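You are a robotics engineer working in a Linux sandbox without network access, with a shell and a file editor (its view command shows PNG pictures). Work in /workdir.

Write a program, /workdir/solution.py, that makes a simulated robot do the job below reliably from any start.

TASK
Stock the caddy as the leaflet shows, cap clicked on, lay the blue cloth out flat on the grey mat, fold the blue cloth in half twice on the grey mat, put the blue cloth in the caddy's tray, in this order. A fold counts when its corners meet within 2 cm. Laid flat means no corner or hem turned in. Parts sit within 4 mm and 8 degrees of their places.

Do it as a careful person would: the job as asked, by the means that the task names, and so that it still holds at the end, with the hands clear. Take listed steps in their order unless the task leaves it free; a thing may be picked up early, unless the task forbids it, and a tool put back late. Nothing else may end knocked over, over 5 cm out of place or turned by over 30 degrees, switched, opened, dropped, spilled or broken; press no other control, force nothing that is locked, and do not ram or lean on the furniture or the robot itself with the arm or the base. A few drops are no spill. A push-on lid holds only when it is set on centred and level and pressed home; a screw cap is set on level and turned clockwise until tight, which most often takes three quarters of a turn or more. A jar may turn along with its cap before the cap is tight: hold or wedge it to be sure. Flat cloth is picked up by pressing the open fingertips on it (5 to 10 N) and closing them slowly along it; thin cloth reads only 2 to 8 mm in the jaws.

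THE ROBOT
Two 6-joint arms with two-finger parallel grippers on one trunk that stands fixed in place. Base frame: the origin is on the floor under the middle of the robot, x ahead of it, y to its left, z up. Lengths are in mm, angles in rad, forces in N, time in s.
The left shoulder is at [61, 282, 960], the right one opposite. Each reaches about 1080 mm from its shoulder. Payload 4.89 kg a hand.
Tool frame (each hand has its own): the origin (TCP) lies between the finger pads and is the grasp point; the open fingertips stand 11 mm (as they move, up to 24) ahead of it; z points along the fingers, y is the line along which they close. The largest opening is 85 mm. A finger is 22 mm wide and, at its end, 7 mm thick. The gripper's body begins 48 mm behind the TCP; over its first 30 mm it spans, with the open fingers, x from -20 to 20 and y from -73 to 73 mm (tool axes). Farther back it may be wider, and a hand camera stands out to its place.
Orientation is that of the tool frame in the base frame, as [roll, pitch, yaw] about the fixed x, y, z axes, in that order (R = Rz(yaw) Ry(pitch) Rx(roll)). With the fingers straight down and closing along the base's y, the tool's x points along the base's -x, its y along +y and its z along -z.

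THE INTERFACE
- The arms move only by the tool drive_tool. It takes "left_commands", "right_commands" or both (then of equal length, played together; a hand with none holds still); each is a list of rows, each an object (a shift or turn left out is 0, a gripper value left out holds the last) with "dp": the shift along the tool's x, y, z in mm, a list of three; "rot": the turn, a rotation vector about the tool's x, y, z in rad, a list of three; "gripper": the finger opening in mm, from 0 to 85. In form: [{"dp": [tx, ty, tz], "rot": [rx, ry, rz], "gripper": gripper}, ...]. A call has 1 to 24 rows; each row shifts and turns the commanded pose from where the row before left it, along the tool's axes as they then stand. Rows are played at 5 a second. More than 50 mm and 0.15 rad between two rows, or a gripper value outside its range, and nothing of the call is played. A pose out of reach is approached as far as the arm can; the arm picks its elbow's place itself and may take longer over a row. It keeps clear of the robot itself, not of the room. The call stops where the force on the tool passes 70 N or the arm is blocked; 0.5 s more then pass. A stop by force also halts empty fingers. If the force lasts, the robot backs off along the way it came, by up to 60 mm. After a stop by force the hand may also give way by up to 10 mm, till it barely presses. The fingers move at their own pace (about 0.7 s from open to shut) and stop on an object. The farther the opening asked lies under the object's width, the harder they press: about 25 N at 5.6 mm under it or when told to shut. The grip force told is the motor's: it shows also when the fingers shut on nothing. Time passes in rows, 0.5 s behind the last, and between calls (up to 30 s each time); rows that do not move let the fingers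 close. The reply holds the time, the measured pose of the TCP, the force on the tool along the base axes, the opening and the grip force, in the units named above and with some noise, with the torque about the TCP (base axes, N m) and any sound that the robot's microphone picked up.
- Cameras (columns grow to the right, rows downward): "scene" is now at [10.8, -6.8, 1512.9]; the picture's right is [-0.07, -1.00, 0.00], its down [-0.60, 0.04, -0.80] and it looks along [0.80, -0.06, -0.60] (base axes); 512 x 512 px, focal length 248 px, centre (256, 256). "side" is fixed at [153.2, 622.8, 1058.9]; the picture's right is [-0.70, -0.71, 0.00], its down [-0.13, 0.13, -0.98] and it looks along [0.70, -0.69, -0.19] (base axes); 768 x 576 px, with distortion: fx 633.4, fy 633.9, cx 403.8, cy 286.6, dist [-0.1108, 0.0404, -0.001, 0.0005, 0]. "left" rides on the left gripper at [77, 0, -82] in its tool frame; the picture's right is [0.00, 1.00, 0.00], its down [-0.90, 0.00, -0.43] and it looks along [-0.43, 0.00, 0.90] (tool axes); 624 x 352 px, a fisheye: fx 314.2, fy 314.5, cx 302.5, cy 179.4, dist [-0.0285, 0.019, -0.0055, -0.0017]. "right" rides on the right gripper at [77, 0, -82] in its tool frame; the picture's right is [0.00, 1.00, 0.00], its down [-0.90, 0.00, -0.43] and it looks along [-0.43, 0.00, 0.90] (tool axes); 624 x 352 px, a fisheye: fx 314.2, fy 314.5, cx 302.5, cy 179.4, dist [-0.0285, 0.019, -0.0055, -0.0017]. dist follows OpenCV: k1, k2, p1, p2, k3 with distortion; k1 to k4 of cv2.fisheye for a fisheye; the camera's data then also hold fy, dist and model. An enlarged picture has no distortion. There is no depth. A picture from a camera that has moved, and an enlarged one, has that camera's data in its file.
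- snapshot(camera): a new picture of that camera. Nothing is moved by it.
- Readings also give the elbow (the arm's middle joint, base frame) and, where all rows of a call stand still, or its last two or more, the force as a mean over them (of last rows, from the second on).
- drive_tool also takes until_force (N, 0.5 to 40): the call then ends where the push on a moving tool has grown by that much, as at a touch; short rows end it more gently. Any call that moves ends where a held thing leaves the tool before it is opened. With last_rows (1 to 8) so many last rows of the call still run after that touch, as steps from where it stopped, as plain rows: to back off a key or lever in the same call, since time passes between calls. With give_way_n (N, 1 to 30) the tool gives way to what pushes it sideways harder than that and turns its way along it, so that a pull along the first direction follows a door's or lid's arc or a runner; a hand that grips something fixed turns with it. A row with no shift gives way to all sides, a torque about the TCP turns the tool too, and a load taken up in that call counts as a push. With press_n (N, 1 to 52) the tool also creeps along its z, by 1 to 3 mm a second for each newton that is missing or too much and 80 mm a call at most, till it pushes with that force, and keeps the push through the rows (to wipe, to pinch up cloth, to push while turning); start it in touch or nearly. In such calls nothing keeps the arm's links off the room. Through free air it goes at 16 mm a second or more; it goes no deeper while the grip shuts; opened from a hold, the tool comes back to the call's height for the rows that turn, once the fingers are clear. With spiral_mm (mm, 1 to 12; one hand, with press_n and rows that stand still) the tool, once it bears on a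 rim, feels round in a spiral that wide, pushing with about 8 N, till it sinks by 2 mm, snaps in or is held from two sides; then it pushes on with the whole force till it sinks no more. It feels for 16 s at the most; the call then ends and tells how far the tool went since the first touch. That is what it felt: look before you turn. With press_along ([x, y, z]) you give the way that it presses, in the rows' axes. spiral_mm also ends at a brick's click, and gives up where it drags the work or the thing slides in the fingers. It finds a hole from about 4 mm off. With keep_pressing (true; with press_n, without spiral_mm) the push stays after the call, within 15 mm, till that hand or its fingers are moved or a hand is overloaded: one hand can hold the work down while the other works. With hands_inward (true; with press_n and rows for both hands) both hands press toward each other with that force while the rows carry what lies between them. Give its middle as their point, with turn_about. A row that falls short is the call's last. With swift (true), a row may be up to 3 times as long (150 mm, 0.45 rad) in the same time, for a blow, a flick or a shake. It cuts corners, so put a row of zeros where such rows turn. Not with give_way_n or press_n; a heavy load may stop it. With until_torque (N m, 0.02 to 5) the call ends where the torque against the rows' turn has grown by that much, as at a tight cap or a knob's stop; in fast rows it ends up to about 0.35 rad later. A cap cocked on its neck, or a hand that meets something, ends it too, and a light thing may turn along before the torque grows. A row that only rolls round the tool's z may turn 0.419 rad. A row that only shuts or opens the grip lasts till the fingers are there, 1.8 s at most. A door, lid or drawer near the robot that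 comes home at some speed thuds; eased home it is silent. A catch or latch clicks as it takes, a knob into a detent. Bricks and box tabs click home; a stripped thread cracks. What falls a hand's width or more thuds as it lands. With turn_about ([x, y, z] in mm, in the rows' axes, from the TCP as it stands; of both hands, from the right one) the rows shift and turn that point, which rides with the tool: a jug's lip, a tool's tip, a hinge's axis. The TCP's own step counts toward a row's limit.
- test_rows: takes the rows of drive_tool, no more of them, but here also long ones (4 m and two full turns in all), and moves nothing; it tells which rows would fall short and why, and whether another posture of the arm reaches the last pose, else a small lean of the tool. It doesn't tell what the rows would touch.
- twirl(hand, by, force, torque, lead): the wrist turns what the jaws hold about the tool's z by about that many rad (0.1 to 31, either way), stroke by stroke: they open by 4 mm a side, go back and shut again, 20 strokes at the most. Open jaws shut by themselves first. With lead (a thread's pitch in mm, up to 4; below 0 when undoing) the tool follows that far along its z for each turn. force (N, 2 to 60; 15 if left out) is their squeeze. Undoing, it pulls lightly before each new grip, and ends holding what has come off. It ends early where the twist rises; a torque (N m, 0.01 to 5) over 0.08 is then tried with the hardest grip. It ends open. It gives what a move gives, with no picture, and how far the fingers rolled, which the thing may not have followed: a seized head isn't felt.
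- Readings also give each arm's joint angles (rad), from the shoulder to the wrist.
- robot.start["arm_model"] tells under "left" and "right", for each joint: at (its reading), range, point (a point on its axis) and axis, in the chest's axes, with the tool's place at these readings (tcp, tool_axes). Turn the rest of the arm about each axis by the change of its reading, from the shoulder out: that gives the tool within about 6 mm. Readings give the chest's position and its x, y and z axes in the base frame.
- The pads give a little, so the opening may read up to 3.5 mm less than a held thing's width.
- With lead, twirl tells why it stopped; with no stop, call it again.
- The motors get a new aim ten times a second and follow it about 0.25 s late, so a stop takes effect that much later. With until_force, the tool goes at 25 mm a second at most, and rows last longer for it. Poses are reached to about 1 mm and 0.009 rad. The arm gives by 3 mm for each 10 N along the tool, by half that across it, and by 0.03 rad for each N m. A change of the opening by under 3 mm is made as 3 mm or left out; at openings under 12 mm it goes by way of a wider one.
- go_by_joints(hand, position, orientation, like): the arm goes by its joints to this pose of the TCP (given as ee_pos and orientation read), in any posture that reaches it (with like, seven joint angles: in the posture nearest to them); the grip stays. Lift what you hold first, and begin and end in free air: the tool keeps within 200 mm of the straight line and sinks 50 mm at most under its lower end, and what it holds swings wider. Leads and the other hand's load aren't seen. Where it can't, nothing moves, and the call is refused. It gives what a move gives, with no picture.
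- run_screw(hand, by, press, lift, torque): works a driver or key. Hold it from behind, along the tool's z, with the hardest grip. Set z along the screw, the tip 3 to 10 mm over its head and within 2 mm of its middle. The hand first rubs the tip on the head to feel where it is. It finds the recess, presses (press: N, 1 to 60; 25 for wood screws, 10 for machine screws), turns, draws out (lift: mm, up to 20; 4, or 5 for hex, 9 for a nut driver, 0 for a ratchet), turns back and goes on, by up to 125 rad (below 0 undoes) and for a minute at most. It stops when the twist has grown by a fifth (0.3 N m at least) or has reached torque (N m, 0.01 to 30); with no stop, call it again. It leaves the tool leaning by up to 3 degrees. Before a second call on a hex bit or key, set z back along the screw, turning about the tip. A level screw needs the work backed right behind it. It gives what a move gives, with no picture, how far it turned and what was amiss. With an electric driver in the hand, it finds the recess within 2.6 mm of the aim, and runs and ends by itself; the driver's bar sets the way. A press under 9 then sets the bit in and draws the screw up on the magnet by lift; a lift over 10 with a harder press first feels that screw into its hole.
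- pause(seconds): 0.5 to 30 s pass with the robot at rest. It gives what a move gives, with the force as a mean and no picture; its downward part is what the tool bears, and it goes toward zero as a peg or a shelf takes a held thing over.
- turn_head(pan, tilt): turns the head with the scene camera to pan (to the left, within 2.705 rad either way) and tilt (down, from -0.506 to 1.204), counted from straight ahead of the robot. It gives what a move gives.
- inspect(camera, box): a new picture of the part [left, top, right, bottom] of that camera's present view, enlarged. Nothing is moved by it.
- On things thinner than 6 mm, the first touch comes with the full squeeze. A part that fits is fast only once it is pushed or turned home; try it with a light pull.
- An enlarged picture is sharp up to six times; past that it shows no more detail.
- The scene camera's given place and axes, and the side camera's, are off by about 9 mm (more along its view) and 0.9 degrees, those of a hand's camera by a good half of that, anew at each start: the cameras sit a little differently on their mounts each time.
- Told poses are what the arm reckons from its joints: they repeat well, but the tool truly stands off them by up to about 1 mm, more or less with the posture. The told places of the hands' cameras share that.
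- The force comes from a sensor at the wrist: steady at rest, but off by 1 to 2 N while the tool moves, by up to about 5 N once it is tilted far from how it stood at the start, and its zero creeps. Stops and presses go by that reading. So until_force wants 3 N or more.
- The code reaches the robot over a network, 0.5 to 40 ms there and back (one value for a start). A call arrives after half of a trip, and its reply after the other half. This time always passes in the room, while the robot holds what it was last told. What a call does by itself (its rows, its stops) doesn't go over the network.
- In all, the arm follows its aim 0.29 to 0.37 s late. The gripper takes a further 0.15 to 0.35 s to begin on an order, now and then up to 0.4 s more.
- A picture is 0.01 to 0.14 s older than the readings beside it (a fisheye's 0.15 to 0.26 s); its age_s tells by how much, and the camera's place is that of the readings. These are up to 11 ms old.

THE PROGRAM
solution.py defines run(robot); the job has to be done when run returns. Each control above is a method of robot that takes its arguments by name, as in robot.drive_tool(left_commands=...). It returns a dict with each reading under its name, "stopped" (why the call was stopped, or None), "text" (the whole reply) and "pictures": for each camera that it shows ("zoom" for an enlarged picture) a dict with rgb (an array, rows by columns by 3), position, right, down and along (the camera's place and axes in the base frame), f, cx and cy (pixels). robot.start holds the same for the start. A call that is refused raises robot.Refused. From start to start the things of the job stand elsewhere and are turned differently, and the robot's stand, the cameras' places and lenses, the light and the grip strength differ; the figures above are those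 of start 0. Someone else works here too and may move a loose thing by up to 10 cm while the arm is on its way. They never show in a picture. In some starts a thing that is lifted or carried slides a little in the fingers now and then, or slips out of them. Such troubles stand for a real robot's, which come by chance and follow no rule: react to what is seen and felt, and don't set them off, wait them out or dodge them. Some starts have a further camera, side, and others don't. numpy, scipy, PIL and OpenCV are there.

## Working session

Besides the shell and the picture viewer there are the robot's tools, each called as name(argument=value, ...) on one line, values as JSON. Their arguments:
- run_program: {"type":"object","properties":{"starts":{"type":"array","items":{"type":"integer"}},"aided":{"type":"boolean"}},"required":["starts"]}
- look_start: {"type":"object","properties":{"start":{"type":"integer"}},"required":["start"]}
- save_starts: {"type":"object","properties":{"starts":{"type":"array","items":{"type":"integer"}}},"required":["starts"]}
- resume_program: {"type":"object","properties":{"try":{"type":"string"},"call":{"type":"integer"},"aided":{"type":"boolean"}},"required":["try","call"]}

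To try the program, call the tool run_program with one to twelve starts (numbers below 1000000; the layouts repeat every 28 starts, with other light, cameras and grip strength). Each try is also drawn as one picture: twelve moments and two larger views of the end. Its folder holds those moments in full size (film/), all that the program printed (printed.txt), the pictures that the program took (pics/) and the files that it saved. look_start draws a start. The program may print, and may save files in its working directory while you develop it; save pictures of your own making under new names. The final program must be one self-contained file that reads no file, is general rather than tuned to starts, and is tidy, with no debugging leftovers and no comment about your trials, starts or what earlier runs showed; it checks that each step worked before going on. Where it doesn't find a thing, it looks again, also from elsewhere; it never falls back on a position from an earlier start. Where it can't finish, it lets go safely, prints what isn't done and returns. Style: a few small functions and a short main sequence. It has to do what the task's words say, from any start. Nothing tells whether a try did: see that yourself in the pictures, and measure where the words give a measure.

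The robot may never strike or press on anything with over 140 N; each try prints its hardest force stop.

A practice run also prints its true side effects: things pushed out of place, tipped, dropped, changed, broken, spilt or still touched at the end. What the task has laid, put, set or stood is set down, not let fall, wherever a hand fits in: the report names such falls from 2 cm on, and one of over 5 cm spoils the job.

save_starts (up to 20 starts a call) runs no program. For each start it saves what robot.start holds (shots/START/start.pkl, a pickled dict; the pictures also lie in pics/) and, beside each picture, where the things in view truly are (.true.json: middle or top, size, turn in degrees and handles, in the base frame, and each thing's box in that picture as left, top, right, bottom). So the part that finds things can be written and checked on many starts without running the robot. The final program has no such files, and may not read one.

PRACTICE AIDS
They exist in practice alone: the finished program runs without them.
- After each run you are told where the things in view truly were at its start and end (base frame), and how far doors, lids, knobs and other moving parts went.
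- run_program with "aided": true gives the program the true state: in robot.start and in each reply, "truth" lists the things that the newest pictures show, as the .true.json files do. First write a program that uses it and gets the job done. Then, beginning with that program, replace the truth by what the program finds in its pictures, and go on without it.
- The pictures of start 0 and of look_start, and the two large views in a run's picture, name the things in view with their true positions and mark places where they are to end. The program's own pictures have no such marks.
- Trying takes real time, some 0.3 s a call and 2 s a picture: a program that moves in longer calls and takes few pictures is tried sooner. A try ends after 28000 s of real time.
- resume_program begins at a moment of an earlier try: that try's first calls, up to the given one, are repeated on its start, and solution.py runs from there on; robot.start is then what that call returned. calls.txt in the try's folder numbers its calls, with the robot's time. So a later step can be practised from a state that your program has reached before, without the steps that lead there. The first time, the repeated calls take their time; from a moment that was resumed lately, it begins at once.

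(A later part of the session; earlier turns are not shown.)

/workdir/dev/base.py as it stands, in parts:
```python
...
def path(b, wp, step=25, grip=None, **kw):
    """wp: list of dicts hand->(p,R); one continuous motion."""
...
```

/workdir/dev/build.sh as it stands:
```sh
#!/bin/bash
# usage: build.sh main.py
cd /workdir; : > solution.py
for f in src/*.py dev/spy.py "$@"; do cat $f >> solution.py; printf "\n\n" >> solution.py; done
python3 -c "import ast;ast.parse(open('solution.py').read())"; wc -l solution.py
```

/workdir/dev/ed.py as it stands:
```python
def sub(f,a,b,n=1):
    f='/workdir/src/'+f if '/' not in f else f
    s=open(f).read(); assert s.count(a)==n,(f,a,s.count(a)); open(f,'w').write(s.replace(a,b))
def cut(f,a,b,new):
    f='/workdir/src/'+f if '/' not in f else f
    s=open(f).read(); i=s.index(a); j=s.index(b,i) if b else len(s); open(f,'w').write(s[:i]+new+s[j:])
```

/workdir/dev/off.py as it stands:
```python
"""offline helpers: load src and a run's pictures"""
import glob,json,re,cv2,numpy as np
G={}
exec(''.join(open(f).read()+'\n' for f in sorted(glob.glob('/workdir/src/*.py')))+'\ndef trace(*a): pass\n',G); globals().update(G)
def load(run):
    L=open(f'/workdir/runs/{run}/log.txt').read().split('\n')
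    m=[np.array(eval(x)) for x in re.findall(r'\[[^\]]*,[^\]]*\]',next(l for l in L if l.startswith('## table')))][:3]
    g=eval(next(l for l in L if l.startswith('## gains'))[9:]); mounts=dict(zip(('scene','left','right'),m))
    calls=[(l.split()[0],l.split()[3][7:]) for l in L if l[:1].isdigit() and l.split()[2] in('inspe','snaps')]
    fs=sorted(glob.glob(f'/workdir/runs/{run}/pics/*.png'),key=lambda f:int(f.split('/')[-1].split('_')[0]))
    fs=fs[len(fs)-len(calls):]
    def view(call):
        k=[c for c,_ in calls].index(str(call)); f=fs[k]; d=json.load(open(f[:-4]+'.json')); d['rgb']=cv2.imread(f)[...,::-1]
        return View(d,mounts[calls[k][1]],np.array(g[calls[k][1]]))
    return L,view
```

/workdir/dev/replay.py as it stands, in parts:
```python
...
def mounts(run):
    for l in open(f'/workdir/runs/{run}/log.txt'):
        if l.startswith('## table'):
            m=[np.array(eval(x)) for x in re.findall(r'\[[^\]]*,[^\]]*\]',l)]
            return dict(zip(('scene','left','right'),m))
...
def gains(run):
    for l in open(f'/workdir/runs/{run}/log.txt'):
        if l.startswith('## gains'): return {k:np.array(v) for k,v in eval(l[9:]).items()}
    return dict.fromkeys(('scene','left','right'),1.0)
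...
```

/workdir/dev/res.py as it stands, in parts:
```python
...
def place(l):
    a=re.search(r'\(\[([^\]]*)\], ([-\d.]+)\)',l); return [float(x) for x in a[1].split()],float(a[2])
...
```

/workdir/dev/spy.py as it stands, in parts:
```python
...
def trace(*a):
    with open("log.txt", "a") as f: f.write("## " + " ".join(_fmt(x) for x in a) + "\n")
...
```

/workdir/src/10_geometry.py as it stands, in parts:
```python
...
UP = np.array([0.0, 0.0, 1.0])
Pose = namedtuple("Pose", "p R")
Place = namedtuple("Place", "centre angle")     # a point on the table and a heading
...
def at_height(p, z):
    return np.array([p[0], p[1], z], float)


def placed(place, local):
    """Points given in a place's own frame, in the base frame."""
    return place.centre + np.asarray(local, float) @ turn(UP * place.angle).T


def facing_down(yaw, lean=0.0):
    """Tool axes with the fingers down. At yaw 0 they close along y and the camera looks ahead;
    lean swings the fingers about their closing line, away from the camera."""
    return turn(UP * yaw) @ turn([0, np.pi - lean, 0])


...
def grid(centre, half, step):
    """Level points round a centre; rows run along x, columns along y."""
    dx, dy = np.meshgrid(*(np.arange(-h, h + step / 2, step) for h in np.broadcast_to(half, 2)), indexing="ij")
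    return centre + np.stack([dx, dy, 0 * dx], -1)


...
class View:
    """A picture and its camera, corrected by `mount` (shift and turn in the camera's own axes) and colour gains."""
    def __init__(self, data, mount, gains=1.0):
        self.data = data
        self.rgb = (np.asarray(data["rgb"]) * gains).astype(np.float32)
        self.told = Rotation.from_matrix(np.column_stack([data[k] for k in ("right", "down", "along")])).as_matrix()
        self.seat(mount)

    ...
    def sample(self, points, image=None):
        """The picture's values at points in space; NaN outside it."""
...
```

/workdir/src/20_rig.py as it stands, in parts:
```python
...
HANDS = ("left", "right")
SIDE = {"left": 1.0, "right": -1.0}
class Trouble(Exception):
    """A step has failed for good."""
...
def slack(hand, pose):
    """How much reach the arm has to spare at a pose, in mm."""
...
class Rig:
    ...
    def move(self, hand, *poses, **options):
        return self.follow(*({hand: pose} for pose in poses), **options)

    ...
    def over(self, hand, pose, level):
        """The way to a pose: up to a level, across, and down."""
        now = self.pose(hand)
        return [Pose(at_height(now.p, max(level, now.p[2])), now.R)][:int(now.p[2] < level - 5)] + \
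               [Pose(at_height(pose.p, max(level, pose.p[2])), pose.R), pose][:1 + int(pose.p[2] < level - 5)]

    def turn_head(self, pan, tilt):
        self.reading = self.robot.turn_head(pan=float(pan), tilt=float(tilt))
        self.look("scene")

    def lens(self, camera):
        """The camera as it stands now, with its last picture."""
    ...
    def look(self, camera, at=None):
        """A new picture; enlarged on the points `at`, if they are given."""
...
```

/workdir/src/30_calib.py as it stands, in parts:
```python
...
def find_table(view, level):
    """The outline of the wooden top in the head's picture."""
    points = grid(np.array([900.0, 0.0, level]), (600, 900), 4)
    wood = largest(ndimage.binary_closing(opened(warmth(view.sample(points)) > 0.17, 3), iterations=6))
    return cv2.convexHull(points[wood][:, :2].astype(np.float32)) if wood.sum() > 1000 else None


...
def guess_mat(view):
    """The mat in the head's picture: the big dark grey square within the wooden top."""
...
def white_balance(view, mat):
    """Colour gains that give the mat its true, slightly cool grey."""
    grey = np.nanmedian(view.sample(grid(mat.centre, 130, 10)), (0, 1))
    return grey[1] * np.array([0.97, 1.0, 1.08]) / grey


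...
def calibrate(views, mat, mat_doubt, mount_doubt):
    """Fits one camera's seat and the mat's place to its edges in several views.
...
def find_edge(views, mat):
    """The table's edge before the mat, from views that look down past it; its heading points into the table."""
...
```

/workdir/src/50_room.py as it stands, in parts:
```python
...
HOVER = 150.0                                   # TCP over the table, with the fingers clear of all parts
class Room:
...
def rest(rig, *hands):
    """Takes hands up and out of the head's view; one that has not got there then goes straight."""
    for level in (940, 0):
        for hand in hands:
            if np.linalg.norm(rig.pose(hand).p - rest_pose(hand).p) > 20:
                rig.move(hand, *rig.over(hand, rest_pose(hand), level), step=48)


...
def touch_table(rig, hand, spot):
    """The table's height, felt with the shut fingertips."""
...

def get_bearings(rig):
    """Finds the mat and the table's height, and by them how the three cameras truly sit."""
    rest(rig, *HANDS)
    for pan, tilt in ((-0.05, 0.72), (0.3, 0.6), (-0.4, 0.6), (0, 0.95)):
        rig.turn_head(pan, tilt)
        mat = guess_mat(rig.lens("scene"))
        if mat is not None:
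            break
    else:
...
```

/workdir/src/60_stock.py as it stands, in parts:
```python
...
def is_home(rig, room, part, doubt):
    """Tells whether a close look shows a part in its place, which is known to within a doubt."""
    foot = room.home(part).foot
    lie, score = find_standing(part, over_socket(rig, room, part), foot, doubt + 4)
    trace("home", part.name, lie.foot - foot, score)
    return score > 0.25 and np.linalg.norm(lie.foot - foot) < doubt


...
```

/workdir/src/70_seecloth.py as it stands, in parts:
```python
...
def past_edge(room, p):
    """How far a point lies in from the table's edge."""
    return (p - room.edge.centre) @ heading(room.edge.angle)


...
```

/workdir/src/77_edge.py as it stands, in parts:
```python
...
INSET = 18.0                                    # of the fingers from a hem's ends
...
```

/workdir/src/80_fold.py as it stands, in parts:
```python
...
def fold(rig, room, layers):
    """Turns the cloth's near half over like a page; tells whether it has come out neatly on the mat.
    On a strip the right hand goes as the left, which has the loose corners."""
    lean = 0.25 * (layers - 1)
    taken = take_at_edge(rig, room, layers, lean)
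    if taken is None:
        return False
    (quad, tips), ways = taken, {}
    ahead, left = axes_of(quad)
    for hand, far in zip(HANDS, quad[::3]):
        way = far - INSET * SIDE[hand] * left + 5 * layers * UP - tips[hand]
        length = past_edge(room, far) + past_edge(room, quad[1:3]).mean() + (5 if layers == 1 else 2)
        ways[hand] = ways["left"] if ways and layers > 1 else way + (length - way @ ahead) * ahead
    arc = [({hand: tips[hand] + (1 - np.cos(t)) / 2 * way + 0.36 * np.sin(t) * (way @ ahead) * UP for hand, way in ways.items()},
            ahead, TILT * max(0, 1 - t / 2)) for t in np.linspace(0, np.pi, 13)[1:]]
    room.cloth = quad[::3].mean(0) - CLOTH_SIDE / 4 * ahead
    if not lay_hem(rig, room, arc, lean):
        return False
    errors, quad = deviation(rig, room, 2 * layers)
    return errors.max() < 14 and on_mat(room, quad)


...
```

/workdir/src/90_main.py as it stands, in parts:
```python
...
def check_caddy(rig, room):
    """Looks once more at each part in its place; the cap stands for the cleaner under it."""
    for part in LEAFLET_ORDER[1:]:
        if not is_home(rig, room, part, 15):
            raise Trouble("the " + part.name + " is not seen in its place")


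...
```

save_starts(starts=[200,201,202,203,204,205,206,207,208,209,210,211,212,213,214,215,216,217,218,219])

```text
shots/200: start.pkl, pics/000_scene.true.json, pics/000_right.true.json, pics/000_left.true.json, pics/000_side.true.json
shots/201: start.pkl, pics/000_scene.true.json, pics/000_right.true.json, pics/000_left.true.json, pics/000_side.true.json
shots/202: start.pkl, pics/000_scene.true.json, pics/000_right.true.json, pics/000_left.true.json, pics/000_side.true.json
shots/203: start.pkl, pics/000_scene.true.json, pics/000_right.true.json, pics/000_left.true.json, pics/000_side.true.json
shots/204: start.pkl, pics/000_scene.true.json, pics/000_right.true.json, pics/000_left.true.json, pics/000_side.true.json
shots/205: start.pkl, pics/000_scene.true.json, pics/000_right.true.json, pics/000_left.true.json, pics/000_side.true.json
shots/206: start.pkl, pics/000_scene.true.json, pics/000_right.true.json, pics/000_left.true.json, pics/000_side.true.json
shots/207: start.pkl, pics/000_scene.true.json, pics/000_right.true.json, pics/000_left.true.json, pics/000_side.true.json
shots/208: start.pkl, pics/000_scene.true.json, pics/000_right.true.json, pics/000_left.true.json, pics/000_side.true.json
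shots/209: start.pkl, pics/000_scene.true.json, pics/000_right.true.json, pics/000_left.true.json, pics/000_side.true.json
shots/210: start.pkl, pics/000_scene.true.json, pics/000_right.true.json, pics/000_left.true.json, pics/000_side.true.json
shots/211: start.pkl, pics/000_scene.true.json, pics/000_right.true.json, pics/000_left.true.json, pics/000_side.true.json
shots/212: start.pkl, pics/000_scene.true.json, pics/000_right.true.json, pics/000_left.true.json, pics/000_side.true.json
shots/213: start.pkl, pics/000_scene.true.json, pics/000_right.true.json, pics/000_left.true.json, pics/000_side.true.json
shots/214: start.pkl, pics/000_scene.true.json, pics/000_right.true.json, pics/000_left.true.json, pics/000_side.true.json
shots/215: start.pkl, pics/000_scene.true.json, pics/000_right.true.json, pics/000_left.true.json, pics/000_side.true.json
shots/216: start.pkl, pics/000_scene.true.json, pics/000_right.true.json, pics/000_left.true.json, pics/000_side.true.json
shots/217: start.pkl, pics/000_scene.true.json, pics/000_right.true.json, pics/000_left.true.json, pics/000_side.true.json
shots/218: start.pkl, pics/000_scene.true.json, pics/000_right.true.json, pics/000_left.true.json, pics/000_side.true.json
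shots/219: start.pkl, pics/000_scene.true.json, pics/000_right.true.json, pics/000_left.true.json, pics/000_side.true.json
```

```bash
cd /workdir; ls shots/200 shots/200/pics; cat shots/200/pics/*scene.json; head -c 1500 shots/200/pics/*right.true.json
```

```text
shots/200:
pics
start.pkl

shots/200/pics:
000_left.json
000_left.png
000_left.true.json
000_right.json
000_right.png
000_right.true.json
000_scene.json
000_scene.png
000_scene.true.json
000_side.json
000_side.png
000_side.true.json
{"position": [4.6, -14.0, 1502.2], "right": [-0.1522, -0.9884, 0.0], "down": [-0.6813, 0.1049, -0.7245], "along": [0.7161, -0.1102, -0.6893], "f": 210.3, "cx": 256.0, "cy": 256.0, "age_s": 0.041}{"time_s": 0.0, "things": [{"name": "screen cleaner", "centre": [833.0, 322.0, 786.0], "size": [30.0, 30.0, 93.0], "yaw": -112.0, "tilt": 0, "foot_top_z": [740.0, 833.0], "box": [534, 263, 575, 308]}, {"name": "dust blower", "centre": [911.0, 234.0, 796.0], "size": [48.0, 48.0, 112.0], "yaw": -111.0, "tilt": 0, "foot_top_z": [740.0, 852.0], "box": [497, 295, 518, 310]}, {"name": "lens brush", "centre": [918.0, 172.0, 787.0], "size": [17.0, 17.0, 94.0], "yaw": -79.0, "tilt": 0, "foot_top_z": [740.0, 834.0]}, {"name": "swab tube", "centre": [946.0, 350.0, 781.0], "size": [21.0, 21.0, 82.0], "yaw": -123.0, "tilt": 0, "foot_top_z": [740.0, 822.0]}, {"name": "sprayer cap", "centre": [835.0, 187.0, 753.0], "size": [25.0, 25.0, 26.0], "yaw": -81.0, "tilt": 0, "foot_top_z": [740.0, 766.0], "box": [491, 271, 511, 292]}, {"name": "blue cloth", "centre": [756.0, 256.0, 757.0], "corners": [[779.0, 172.0, 755.0], [801.0, 354.0, 741.0], [746.0, 356.0, 755.0], [644.0, 172.0, 741.0]], "top_z": 790.0, "own_corners": [[801.0, 354.0, 741.0], [755.0, 279.0, 741.0], [644.0, 172.0, 741.0], [820.0, 243.0, 741.0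]], "lies_open": 0.21, "box": [500, 188, 580, 281]}, {"name": "grey mat", "top": [825.0, -50.0, 740.0], "size": [400.0, 400.0], "yaw": -90.0}, {"name": "caddy's tray", "top": [775.0, -372.0, 744.0], "size": [210.0, 210.0], "yaw": -90.0}, {"name": "screen care caddy", "centre": [800.0, -372.0, 753.0], "size": [216.0, 266.0, 26.0], "yaw": -90.0, "tilt": 0, "foot_top_z": [740.0, 766.0], "box": [
```

save_starts(starts=[220,221,222,223,224,225,226,227,228,229,230,231,232,233,234,235,236,237,238,239])

```text
shots/220: start.pkl, pics/000_scene.true.json, pics/000_right.true.json, pics/000_left.true.json, pics/000_side.true.json
shots/221: start.pkl, pics/000_scene.true.json, pics/000_right.true.json, pics/000_left.true.json, pics/000_side.true.json
shots/222: start.pkl, pics/000_scene.true.json, pics/000_right.true.json, pics/000_left.true.json, pics/000_side.true.json
shots/223: start.pkl, pics/000_scene.true.json, pics/000_right.true.json, pics/000_left.true.json, pics/000_side.true.json
shots/224: start.pkl, pics/000_scene.true.json, pics/000_right.true.json, pics/000_left.true.json, pics/000_side.true.json
shots/225: start.pkl, pics/000_scene.true.json, pics/000_right.true.json, pics/000_left.true.json, pics/000_side.true.json
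shots/226: start.pkl, pics/000_scene.true.json, pics/000_right.true.json, pics/000_left.true.json, pics/000_side.true.json
shots/227: start.pkl, pics/000_scene.true.json, pics/000_right.true.json, pics/000_left.true.json, pics/000_side.true.json
shots/228: start.pkl, pics/000_scene.true.json, pics/000_right.true.json, pics/000_left.true.json, pics/000_side.true.json
shots/229: start.pkl, pics/000_scene.true.json, pics/000_right.true.json, pics/000_left.true.json, pics/000_side.true.json
shots/230: start.pkl, pics/000_scene.true.json, pics/000_right.true.json, pics/000_left.true.json, pics/000_side.true.json
shots/231: start.pkl, pics/000_scene.true.json, pics/000_right.true.json, pics/000_left.true.json, pics/000_side.true.json
shots/232: start.pkl, pics/000_scene.true.json, pics/000_right.true.json, pics/000_left.true.json, pics/000_side.true.json
shots/233: start.pkl, pics/000_scene.true.json, pics/000_right.true.json, pics/000_left.true.json, pics/000_side.true.json
shots/234: start.pkl, pics/000_scene.true.json, pics/000_right.true.json, pics/000_left.true.json, pics/000_side.true.json
shots/235: start.pkl, pics/000_scene.true.json, pics/000_right.true.json, pics/000_left.true.json, pics/000_side.true.json
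shots/236: start.pkl, pics/000_scene.true.json, pics/000_right.true.json, pics/000_left.true.json, pics/000_side.true.json
shots/237: start.pkl, pics/000_scene.true.json, pics/000_right.true.json, pics/000_left.true.json, pics/000_side.true.json
shots/238: start.pkl, pics/000_scene.true.json, pics/000_right.true.json, pics/000_left.true.json, pics/000_side.true.json
shots/239: start.pkl, pics/000_scene.true.json, pics/000_right.true.json, pics/000_left.true.json, pics/000_side.true.json
```

save_starts(starts=[240,241,242,243,244,245,246,247,248,249,250,251,252,253,254,255,256,257,258,259])

```text
shots/240: start.pkl, pics/000_scene.true.json, pics/000_right.true.json, pics/000_left.true.json, pics/000_side.true.json
shots/241: start.pkl, pics/000_scene.true.json, pics/000_right.true.json, pics/000_left.true.json, pics/000_side.true.json
shots/242: start.pkl, pics/000_scene.true.json, pics/000_right.true.json, pics/000_left.true.json, pics/000_side.true.json
shots/243: start.pkl, pics/000_scene.true.json, pics/000_right.true.json, pics/000_left.true.json, pics/000_side.true.json
shots/244: start.pkl, pics/000_scene.true.json, pics/000_right.true.json, pics/000_left.true.json, pics/000_side.true.json
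shots/245: start.pkl, pics/000_scene.true.json, pics/000_right.true.json, pics/000_left.true.json, pics/000_side.true.json
shots/246: start.pkl, pics/000_scene.true.json, pics/000_right.true.json, pics/000_left.true.json, pics/000_side.true.json
shots/247: start.pkl, pics/000_scene.true.json, pics/000_right.true.json, pics/000_left.true.json, pics/000_side.true.json
shots/248: start.pkl, pics/000_scene.true.json, pics/000_right.true.json, pics/000_left.true.json, pics/000_side.true.json
shots/249: start.pkl, pics/000_scene.true.json, pics/000_right.true.json, pics/000_left.true.json, pics/000_side.true.json
shots/250: start.pkl, pics/000_scene.true.json, pics/000_right.true.json, pics/000_left.true.json, pics/000_side.true.json
shots/251: start.pkl, pics/000_scene.true.json, pics/000_right.true.json, pics/000_left.true.json, pics/000_side.true.json
shots/252: start.pkl, pics/000_scene.true.json, pics/000_right.true.json, pics/000_left.true.json, pics/000_side.true.json
shots/253: start.pkl, pics/000_scene.true.json, pics/000_right.true.json, pics/000_left.true.json, pics/000_side.true.json
shots/254: start.pkl, pics/000_scene.true.json, pics/000_right.true.json, pics/000_left.true.json, pics/000_side.true.json
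shots/255: start.pkl, pics/000_scene.true.json, pics/000_right.true.json, pics/000_left.true.json, pics/000_side.true.json
shots/256: start.pkl, pics/000_scene.true.json, pics/000_right.true.json, pics/000_left.true.json, pics/000_side.true.json
shots/257: start.pkl, pics/000_scene.true.json, pics/000_right.true.json, pics/000_left.true.json, pics/000_side.true.json
shots/258: start.pkl, pics/000_scene.true.json, pics/000_right.true.json, pics/000_left.true.json, pics/000_side.true.json
shots/259: start.pkl, pics/000_scene.true.json, pics/000_right.true.json, pics/000_left.true.json, pics/000_side.true.json
```

save_starts(starts=[260,261,262,263,264,265,266,267,268,269,270,271,272,273,274,275,276,277,278,279])

```text
shots/260: start.pkl, pics/000_scene.true.json, pics/000_right.true.json, pics/000_left.true.json, pics/000_side.true.json
shots/261: start.pkl, pics/000_scene.true.json, pics/000_right.true.json, pics/000_left.true.json, pics/000_side.true.json
shots/262: start.pkl, pics/000_scene.true.json, pics/000_right.true.json, pics/000_left.true.json, pics/000_side.true.json
shots/263: start.pkl, pics/000_scene.true.json, pics/000_right.true.json, pics/000_left.true.json, pics/000_side.true.json
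shots/264: start.pkl, pics/000_scene.true.json, pics/000_right.true.json, pics/000_left.true.json, pics/000_side.true.json
shots/265: start.pkl, pics/000_scene.true.json, pics/000_right.true.json, pics/000_left.true.json, pics/000_side.true.json
shots/266: start.pkl, pics/000_scene.true.json, pics/000_right.true.json, pics/000_left.true.json, pics/000_side.true.json
shots/267: start.pkl, pics/000_scene.true.json, pics/000_right.true.json, pics/000_left.true.json, pics/000_side.true.json
shots/268: start.pkl, pics/000_scene.true.json, pics/000_right.true.json, pics/000_left.true.json, pics/000_side.true.json
shots/269: start.pkl, pics/000_scene.true.json, pics/000_right.true.json, pics/000_left.true.json, pics/000_side.true.json
shots/270: start.pkl, pics/000_scene.true.json, pics/000_right.true.json, pics/000_left.true.json, pics/000_side.true.json
shots/271: start.pkl, pics/000_scene.true.json, pics/000_right.true.json, pics/000_left.true.json, pics/000_side.true.json
shots/272: start.pkl, pics/000_scene.true.json, pics/000_right.true.json, pics/000_left.true.json, pics/000_side.true.json
shots/273: start.pkl, pics/000_scene.true.json, pics/000_right.true.json, pics/000_left.true.json, pics/000_side.true.json
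shots/274: start.pkl, pics/000_scene.true.json, pics/000_right.true.json, pics/000_left.true.json, pics/000_side.true.json
shots/275: start.pkl, pics/000_scene.true.json, pics/000_right.true.json, pics/000_left.true.json, pics/000_side.true.json
shots/276: start.pkl, pics/000_scene.true.json, pics/000_right.true.json, pics/000_left.true.json, pics/000_side.true.json
shots/277: start.pkl, pics/000_scene.true.json, pics/000_right.true.json, pics/000_left.true.json, pics/000_side.true.json
shots/278: start.pkl, pics/000_scene.true.json, pics/000_right.true.json, pics/000_left.true.json, pics/000_side.true.json
shots/279: start.pkl, pics/000_scene.true.json, pics/000_right.true.json, pics/000_left.true.json, pics/000_side.true.json
```

save_starts(starts=[280,281,282,283,284,285,286,287,288,289,290,291,292,293,294,295,296,297,298,299])

```text
shots/280: start.pkl, pics/000_scene.true.json, pics/000_right.true.json, pics/000_left.true.json, pics/000_side.true.json
shots/281: start.pkl, pics/000_scene.true.json, pics/000_right.true.json, pics/000_left.true.json, pics/000_side.true.json
shots/282: start.pkl, pics/000_scene.true.json, pics/000_right.true.json, pics/000_left.true.json, pics/000_side.true.json
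shots/283: start.pkl, pics/000_scene.true.json, pics/000_right.true.json, pics/000_left.true.json, pics/000_side.true.json
shots/284: start.pkl, pics/000_scene.true.json, pics/000_right.true.json, pics/000_left.true.json, pics/000_side.true.json
shots/285: start.pkl, pics/000_scene.true.json, pics/000_right.true.json, pics/000_left.true.json, pics/000_side.true.json
shots/286: start.pkl, pics/000_scene.true.json, pics/000_right.true.json, pics/000_left.true.json, pics/000_side.true.json
shots/287: start.pkl, pics/000_scene.true.json, pics/000_right.true.json, pics/000_left.true.json, pics/000_side.true.json
shots/288: start.pkl, pics/000_scene.true.json, pics/000_right.true.json, pics/000_left.true.json, pics/000_side.true.json
shots/289: start.pkl, pics/000_scene.true.json, pics/000_right.true.json, pics/000_left.true.json, pics/000_side.true.json
shots/290: start.pkl, pics/000_scene.true.json, pics/000_right.true.json, pics/000_left.true.json, pics/000_side.true.json
shots/291: start.pkl, pics/000_scene.true.json, pics/000_right.true.json, pics/000_left.true.json, pics/000_side.true.json
shots/292: start.pkl, pics/000_scene.true.json, pics/000_right.true.json, pics/000_left.true.json, pics/000_side.true.json
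shots/293: start.pkl, pics/000_scene.true.json, pics/000_right.true.json, pics/000_left.true.json, pics/000_side.true.json
shots/294: start.pkl, pics/000_scene.true.json, pics/000_right.true.json, pics/000_left.true.json, pics/000_side.true.json
shots/295: start.pkl, pics/000_scene.true.json, pics/000_right.true.json, pics/000_left.true.json, pics/000_side.true.json
shots/296: start.pkl, pics/000_scene.true.json, pics/000_right.true.json, pics/000_left.true.json, pics/000_side.true.json
shots/297: start.pkl, pics/000_scene.true.json, pics/000_right.true.json, pics/000_left.true.json, pics/000_side.true.json
shots/298: start.pkl, pics/000_scene.true.json, pics/000_right.true.json, pics/000_left.true.json, pics/000_side.true.json
shots/299: start.pkl, pics/000_scene.true.json, pics/000_right.true.json, pics/000_left.true.json, pics/000_side.true.json
```

save_starts(starts=[300,301,302,303,304,305,306,307,308,309,310,311,312,313,314,315,316,317,318,121])

```text
shots/300: start.pkl, pics/000_scene.true.json, pics/000_right.true.json, pics/000_left.true.json, pics/000_side.true.json
shots/301: start.pkl, pics/000_scene.true.json, pics/000_right.true.json, pics/000_left.true.json, pics/000_side.true.json
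shots/302: start.pkl, pics/000_scene.true.json, pics/000_right.true.json, pics/000_left.true.json, pics/000_side.true.json
shots/303: start.pkl, pics/000_scene.true.json, pics/000_right.true.json, pics/000_left.true.json, pics/000_side.true.json
shots/304: start.pkl, pics/000_scene.true.json, pics/000_right.true.json, pics/000_left.true.json, pics/000_side.true.json
shots/305: start.pkl, pics/000_scene.true.json, pics/000_right.true.json, pics/000_left.true.json, pics/000_side.true.json
shots/306: start.pkl, pics/000_scene.true.json, pics/000_right.true.json, pics/000_left.true.json, pics/000_side.true.json
shots/307: start.pkl, pics/000_scene.true.json, pics/000_right.true.json, pics/000_left.true.json, pics/000_side.true.json
shots/308: start.pkl, pics/000_scene.true.json, pics/000_right.true.json, pics/000_left.true.json, pics/000_side.true.json
shots/309: start.pkl, pics/000_scene.true.json, pics/000_right.true.json, pics/000_left.true.json, pics/000_side.true.json
shots/310: start.pkl, pics/000_scene.true.json, pics/000_right.true.json, pics/000_left.true.json, pics/000_side.true.json
shots/311: start.pkl, pics/000_scene.true.json, pics/000_right.true.json, pics/000_left.true.json, pics/000_side.true.json
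shots/312: start.pkl, pics/000_scene.true.json, pics/000_right.true.json, pics/000_left.true.json, pics/000_side.true.json
shots/313: start.pkl, pics/000_scene.true.json, pics/000_right.true.json, pics/000_left.true.json, pics/000_side.true.json
shots/314: start.pkl, pics/000_scene.true.json, pics/000_right.true.json, pics/000_left.true.json, pics/000_side.true.json
shots/315: start.pkl, pics/000_scene.true.json, pics/000_right.true.json, pics/000_left.true.json, pics/000_side.true.json
shots/316: start.pkl, pics/000_scene.true.json, pics/000_right.true.json, pics/000_left.true.json, pics/000_side.true.json
shots/317: start.pkl, pics/000_scene.true.json, pics/000_right.true.json, pics/000_left.true.json, pics/000_side.true.json
shots/318: start.pkl, pics/000_scene.true.json, pics/000_right.true.json, pics/000_left.true.json, pics/000_side.true.json
shots/121: start.pkl, pics/000_scene.true.json, pics/000_right.true.json, pics/000_left.true.json, pics/000_side.true.json
```

```bash
cd /workdir; cat > dev/casts.py <<'E'
"""colour cast, brightness, grain and blur of each camera at the saved starts"""
import sys,glob,pickle,os; sys.path.insert(0,'/workdir/dev')
from off import *
rows=[]
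for d in sorted(glob.glob('/workdir/shots/*'),key=lambda d:int(d.split('/')[-1])):
    st=pickle.load(open(d+'/start.pkl','rb')); n=int(d.split('/')[-1])
    for cam in ('scene','left','right'):
        v=View(st['pictures'][cam],np.zeros(6))
        px=v.sample(grid(np.array([825.,-50,740]),170,8)).reshape(-1,3); px=px[np.isfinite(px).all(1)]
        wood=v.sample(grid(np.array([800.,520,740]),(150,60),8)).reshape(-1,3); wood=wood[np.isfinite(wood).all(1)]
        if len(px)<150: continue
        g=np.median(px,0); gray=v.rgb.mean(-1)
        noise=np.median(abs(cv2.Laplacian(gray,cv2.CV_32F)))
        sharp=np.percentile(abs(cv2.Laplacian(cv2.GaussianBlur(gray,(0,0),0.7),cv2.CV_32F)),99.5)/np.percentile(abs(cv2.Laplacian(cv2.GaussianBlur(gray,(0,0),2.5),cv2.CV_32F)),99.5)
        ok=None
        if cam=='scene':
            m=guess_mat(v); ok=None if m is None else np.round(np.r_[m.centre-[825,-50,740],m.angle*57],0)
        rows.append((n,cam,g[1]*.97/g[0],g[1]*1.08/g[2],g[1],noise,sharp,float((v.rgb.max(-1)>250).mean()),ok))
pickle.dump(rows,open('/tmp/casts.pkl','wb'))
for cam in ('scene','left','right'):
    R=[r for r in rows if r[1]==cam]; print(cam,len(R))
    for k,name in ((2,'gR'),(3,'gB'),(4,'lum'),(5,'noise'),(6,'sharp'),(7,'sat')):
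        S=sorted(R,key=lambda r:r[k]); print('  ',name,' '.join(f'{r[0]}:{r[k]:.2f}' for r in S[:4]),'..',f'{S[len(S)//2][k]:.2f}','..',' '.join(f'{r[0]}:{r[k]:.2f}' for r in S[-4:]))
print([(r[0],r[8]) for r in rows if r[1]=='scene' and (r[8] is None or abs(r[8][:3]).max()>60)])
E
python3 dev/casts.py
```

```text
scene 148
   gR 16:0.85 13:0.86 202:0.88 228:0.90 .. 1.00 .. 276:1.07 260:1.08 287:1.11 248:1.12
   gB 241:0.91 260:0.93 212:0.93 287:0.93 .. 1.01 .. 202:1.09 204:1.09 13:1.10 16:1.12
   lum 266:54.95 14:63.41 257:63.50 249:64.00 .. 82.09 .. 307:107.53 220:109.75 225:113.04 230:116.53
   noise 292:2.00 303:2.00 202:2.00 203:2.00 .. 3.33 .. 259:5.67 15:6.00 304:6.00 285:6.33
   sharp 276:6.40 272:6.40 261:6.45 213:6.45 .. 8.76 .. 220:11.44 25:11.49 227:11.87 247:12.19
   sat 6:0.00 200:0.00 206:0.00 216:0.00 .. 0.00 .. 26:0.07 268:0.08 230:0.12 231:0.17
left 148
   gR 225:0.86 228:0.87 227:0.88 202:0.88 .. 0.99 .. 277:1.07 121:1.08 305:1.12 282:1.16
   gB 282:0.92 317:0.92 231:0.93 277:0.93 .. 1.01 .. 228:1.10 225:1.11 214:1.12 309:1.12
   lum 244:79.09 289:80.48 315:86.61 249:89.08 .. 119.49 .. 234:169.68 237:173.39 3:175.00 27:200.01
   noise 19:1.67 200:1.67 248:1.67 265:1.67 .. 2.67 .. 300:5.33 14:5.33 314:5.33 219:5.33
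   sharp 296:3.28 265:3.36 20:3.41 19:3.61 .. 5.27 .. 219:7.39 246:7.54 300:7.62 276:7.93
   sat 0:0.00 2:0.00 4:0.00 6:0.00 .. 0.00 .. 218:0.06 3:0.08 237:0.09 27:0.31
right 148
   gR 276:0.81 228:0.89 227:0.91 202:0.91 .. 1.00 .. 17:1.06 238:1.09 302:1.09 121:1.43
   gB 121:0.85 212:0.91 317:0.91 251:0.93 .. 1.01 .. 220:1.08 242:1.09 309:1.09 276:1.13
   lum 279:75.76 15:78.18 288:78.80 208:79.25 .. 108.33 .. 9:148.91 232:154.70 317:157.94 234:165.09
   noise 212:1.33 271:1.67 205:1.67 309:1.67 .. 3.00 .. 204:5.33 280:5.33 232:5.67 290:5.67
   sharp 298:3.36 277:3.38 200:3.59 17:3.69 .. 5.51 .. 219:7.38 19:7.47 255:7.47 249:7.54
   sat 0:0.00 4:0.00 5:0.00 6:0.00 .. 0.00 .. 232:0.11 233:0.11 234:0.12 222:0.13
[(0, array([  3., -76., 110.,  -1.])), (3, array([ 45., -70.,  96.,  -1.])), (6, array([ 58., -67.,  88.,  -2.])), (7, array([ 26., -59.,  74.,  -1.])), (9, array([ 18., -50., 113.,  -1.])), (10, array([ 16., -85.,  88.,   0.])), (11, array([ -26., -108.,  133.,    0.])), (12, array([  -7., -102.,  132.,   -1.])), (15, array([ 62.,  -8., -67.,   2.])), (17, array([-64., -98.,  83.,   8.])), (19, array([ 15., -39., 102.,   0.])), (20, array([-14., -36., 135., -22.])), (24, array([ 35., -66.,  60.,   0.])), (121, array([ -84., -127.,  103.,   12.])), (200, array([ -55., -143.,   91.,   20.])), (205, array([ 31., -89.,  91.,   0.])), (206, array([  1., -39., 149., -19.])), (209, array([ 63., -17.,  63.,  -8.])), (211, array([ 49., -70., 100., -15.])), (212, array([ 42., -23.,  68., -10.])), (215, array([  -6., -111.,  105.,    0.])), (216, array([ -66., -117.,   96.,   20.])), (218, array([ 34., -63.,  90.,  -2.])), (219, array([ -44., -151.,  148.,   26.])), (226, array([-20., -99.,  72.,  -1.])), (227, array([ 62.,  -4., -64.,   0.])), (228, array([ 69., -12.,  30.,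  -0.])), (232, array([ -5., -54., 161., -22.])), (237, array([ 34., -31., 106., -10.])), (238, array([ -54., -139.,   94.,   19.])), (239, array([ 57.,   8., -74.,   2.])), (240, array([ -54., -159.,  121.,   27.])), (244, array([-85., -97., 122.,  20.])), (245, array([ -73., -104.,   97.,   21.])), (246, array([ 65., -32.,  91., -13.])), (247, array([ -75., -124.,   94.,   14.])), (252, array([ -81., -112.,   94.,   12.])), (256, array([ 23., -64.,  82.,  -1.])), (259, array([ 14., -56., 103.,  -1.])), (260, array([-88., -49., 141.,  20.])), (272, array([-13., -31., 125.,  -0.])), (275, array([ 13., -48.,  71.,  -0.])), (278, array([ -9., -68., 123.,  -1.])), (286, array([ 21., -55., 115.,  -1.])), (287, array([  0., -70., 112.,  -1.])), (288, array([-18.,  40., 114.,  -1.])), (291, array([  6., -85.,  75.,   0.])), (293, array([ -71., -113.,   66.,   21.])), (294, array([-94., -94.,  90.,  10.])), (301, array([ 10., -86., 130.,  -1.])), (304, array([ 10., -82., 105.,  -1.])), (307, array([  4., -68., 106., -26.])), (309, array([ -1., -77.,  54.,  -1.])), (312, array([ 30., -43.,  61.,  -2.])), (313, array([ 38., -10.,  71.,  -7.])), (316, array([ 34., -57.,  97.,  -9.])), (317, array([ -1., -91., 125.,   1.])), (318, array([ -19., -104.,  104.,    0.]))]
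```

```bash
cd /workdir; python3 - <<'E'
import sys; sys.path.insert(0,'dev')
from ed import *
sub('10_geometry.py','''        self.rgb = (np.asarray(data["rgb"]) * gains).astype(np.float32)
''','''        raw = np.asarray(data["rgb"], np.float32)
        unclipped = np.clip((240 - raw.min(-1, keepdims=True)) / 50, 0, 1)
        self.rgb = raw * np.float32(gains) ** unclipped
''')
sub('30_calib.py','''    """Colour gains that give the mat its true, slightly cool grey."""
    grey = np.nanmedian(view.sample(grid(mat.centre, 130, 10)), (0, 1))
''','''    """Colour gains that give the mat its true, slightly cool grey."""
    raw = np.asarray(view.data["rgb"], np.float32)
    grey = np.nanmedian(view.sample(grid(mat.centre, 130, 10), raw), (0, 1))
''')
cut('50_room.py','def get_bearings',None,'''def find_mat(rig):
    """The mat's rough place and the head's view of it, whichever colour cast the head's camera has."""
    rest(rig, *HANDS)
    for pan, tilt in ((-0.05, 0.72), (0.3, 0.6), (-0.4, 0.6), (0, 0.95)):
        rig.turn_head(pan, tilt)
        for cast in (1, 1.2, 0.83, 1.44, 0.7):
            rig.gains["scene"] = np.array([cast, 1, cast ** -0.6])
            mat = guess_mat(rig.lens("scene"))
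            if mat is not None:
                rig.gains["scene"] = white_balance(rig.lens("scene"), mat)
                view = rig.look("scene", at=grid(mat.centre, 270, 270))
                _, mat, support = calibrate([view], mat, [100, 100, 50, 0.3], (3, 0.005))
                trace("mat", cast, mat, support)
                if support > 70:
                    return mat, view
    raise Trouble("the mat is not found")


def seat_camera(rig, hand, mat):
    """Calibrates a hand's camera on the mat's edges; returns the mat's place by it, and its views."""
    views, s = [], SIDE[hand]
    for dx, dy, height, yaw in ((-90, 0, 290, 0), (-150, -120, 165, 1.57), (-150, 160, 165, -1.57),
                                (30, 150, 165, -2.6), (40, 140, 165, 0)):
        pose = Pose(placed(mat, (dx, s * dy, height)), facing_down(s * yaw))
        if slack(hand, pose) > 0 and rig.move(hand, *rig.over(hand, pose, mat.centre[2] + HOVER), grip=85, exact=True):
            rig.look(hand)
            if not views:
                rig.gains[hand] = white_balance(rig.lens(hand), mat)
            views.append(rig.lens(hand))
    rest(rig, hand)
    rig.mounts[hand], mat, support = calibrate(views, mat, [50, 50, 0.3, 0.1], (5, 0.009))
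    trace("calib", hand, rig.mounts[hand], mat, support)
    if support < 100:
        raise Trouble("the mat's edges are not seen")
    return mat, views


def get_bearings(rig):
    """Finds the mat and the table's height, and by them how the three cameras truly sit."""
    mat, overview = find_mat(rig)
    level = touch_table(rig, "right", placed(mat, (-80, -60, 0)))
    places, views = zip(*(seat_camera(rig, hand, Place(at_height(mat.centre, level), mat.angle)) for hand in HANDS[::-1]))
    mat = Place(at_height(np.mean([place.centre for place in places], 0), level), np.mean([place.angle for place in places]))
    rig.mounts["scene"], _, _ = calibrate([overview], mat, [0.3, 0.3, 0.3, 0.001], (9, 0.016))
    rig.gains["scene"] = white_balance(overview, mat)
    table, edge = find_table(rig.lens("scene"), level), find_edge(sum(views, []), mat)
    trace("edge", edge)
    trace("table", *(rig.mounts[c].round(5).tolist() for c in ("scene", "left", "right")))
    trace("gains", {k: np.round(v, 3).tolist() for k, v in rig.gains.items()})
    if table is None or edge is None:
        raise Trouble("the table's edge is not seen")
    return Room(mat, table, edge)
''')
sub('90_main.py','if not is_home(rig, room, part, 15):','if not any(is_home(rig, room, part, doubt) for doubt in (8, 15)):')
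sub('80_fold.py','''        way = far - INSET * SIDE[hand] * left + 5 * layers * UP - tips[hand]
        length = past_edge(room, far) + past_edge(room, quad[1:3]).mean() + (5 if layers == 1 else 2)
''','''        way = far - (INSET * SIDE[hand] + 2 * (layers - 1)) * left + 5 * layers * UP - tips[hand]
        length = past_edge(room, far) + past_edge(room, quad[1:3]).mean() + (7 if layers == 1 else 4)
''')
E
cat > /tmp/t.py <<'E'
import sys,glob,json; sys.path.insert(0,'/workdir/dev')
from off import *
rng=np.random.default_rng(0)
for d in sorted(glob.glob('/workdir/runs/080_*')+glob.glob('/workdir/runs/075_*')):
    def ld(n):
        f=sorted(glob.glob(d+'/pics/00[1-9]_'+n+'.png'))[0]; j=json.load(open(f[:-4]+'.json')); j['rgb']=cv2.imread(f)[...,::-1]; return j
    a,b=ld('scene'),ld('zoom'); out=''
    for c in ((1,1,1),(0.7,1,1.18),(1.35,1,0.8),(0.85,1,1.1)):
        A={**a,'rgb':np.clip(a['rgb']*np.array(c),0,255)}; B={**b,'rgb':np.clip(b['rgb']*np.array(c),0,255)}
        res='FAIL'
        for cast in (1, 1.2, 0.83, 1.44, 0.7):
            g=np.array([cast,1,cast**-0.6]); v=View(A,np.zeros(6),g); m=guess_mat(v)
            if m is not None:
                g=white_balance(v,m); _,m,s=calibrate([View(B,np.zeros(6),g)],m,[100,100,50,.3],(3,.005))
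                out+=f' {cast}:{s}'
                if s>70: res=str(np.round(m.centre-[825,-50,740]).astype(int)); break
        out+=' '+res+' |'
    print(d[-8:],out)
E
python3 /tmp/t.py; grep -h "^## calib" runs/080*/log.txt | awk '{print $NF}' | sort -n | tr '\n' ' '
```

```text
start100  1:122 [3 1 5] | 1.2:122 [3 1 5] | 1:122 [3 1 4] | 1.2:122 [3 1 5] |
start101  1:145 [ -2 -14  -4] | 1.2:145 [ -2 -14  -4] | 1:145 [ -2 -14  -4] | 1.2:145 [ -2 -14  -4] |
start102  1:119 [-18  -7  10] | 1.2:119 [-18  -7  10] | 1:119 [-18  -7  10] | 1:119 [-18  -7   9] |
start103  1:133 [  8 -16  -7] | 1.2:133 [  8 -16  -7] | 1:133 [  8 -16  -8] | 1:133 [  8 -16  -8] |
start104  1:142 [ 7  7 -5] | 1.2:142 [ 7  7 -5] | 0.83:142 [ 7  7 -5] | 1:142 [ 7  7 -5] |
start105  1:148 [-4 22  2] | 1.2:148 [-4 22  2] | 1:148 [-4 22  2] | 1:148 [-4 22  2] |
start106  1:127 [-6  2  3] | 1.2:127 [-6  2  3] | 1:127 [-6  2  2] | 1.2:127 [-6  2  3] |
start107  1:145 [ -8 -20  -1] | 1.2:145 [ -8 -20  -1] | 0.83:145 [ -8 -20  -1] | 1:145 [ -8 -20  -1] |
start108  1:127 [ 15  15 -19] | 1.2:127 [ 15  15 -19] | 1:127 [ 15  15 -19] | 1:127 [ 15  15 -19] |
start109  1:148 [ 5 -4  0] | 1.2:148 [ 5 -4  0] | 0.83:148 [ 5 -4  0] | 1:148 [ 5 -4  0] |
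start110  1:132 [2 7 4] | 1.2:132 [2 7 4] | 0.83:132 [2 7 4] | 1:132 [2 7 4] |
start111  1:146 [-9 -2 -7] | 1.2:146 [-9 -2 -7] | 1:146 [-9 -2 -8] | 1:146 [-9 -2 -7] |
start112  1:116 [-4 -2 -2] | 1.2:116 [-4 -2 -2] | 0.83:116 [-4 -2 -2] | 1:116 [-4 -2 -2] |
start113  1:121 [-14  -3   1] | 1.2:121 [-14  -3   1] | 1:121 [-14  -3   1] | 1.2:121 [-14  -3   1] |
start114  1:148 [-4  3 -6] | 1.2:148 [-4  3 -6] | 0.83:148 [-4  3 -7] | 1:148 [-4  3 -6] |
start115  1:144 [-11 -18   7] | 1.2:144 [-11 -18   7] | 0.83:144 [-11 -18   7] | 1:144 [-11 -18   7] |
start116  1:148 [ -1  14 -10] | 1.2:148 [ -1  14 -10] | 1:148 [ -1  14 -11] | 1:148 [ -1  14 -10] |
start117  1:109 [ 3  8 -5] | 1.2:109 [ 3  8 -5] | 0.83:109 [ 3  8 -5] | 1:109 [ 3  8 -5] |
start118  1:118 [ 2 -9  8] | 1.2:118 [ 2 -9  8] | 0.83:118 [ 2 -9  8] | 1:118 [ 2 -9  8] |
start119  1:140 [ -4 -11   7] | 1.2:140 [ -4 -11   7] | 0.83:140 [ -4 -11   7] | 1:140 [ -4 -11   7] |
start120  1:129 [-13 -15   1] | 1.2:129 [-13 -15   1] | 0.83:129 [-13 -15   0] | 1:129 [-13 -15   1] |
start121  1:143 [-3  0  2] | 1.2:143 [-3  0  2] | 0.83:143 [-3  0  2] | 1:143 [-3  0  2] |
start122  1:140 [-4  8  2] | 1.2:140 [-4  8  2] | 0.83:140 [-4  8  2] | 1:140 [-4  8  2] |
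start123  1:131 [-12  -6   8] | 1.2:131 [-12  -6   8] | 1:131 [-12  -6   7] | 1:131 [-12  -6   8] |
5 345 361 369 372 378 386 389 392 423 424 441 453 469 470 479 484 490 493 503 516 516 532 
```

```bash
cd /workdir; bash dev/build.sh
```

```text
1852 solution.py
```

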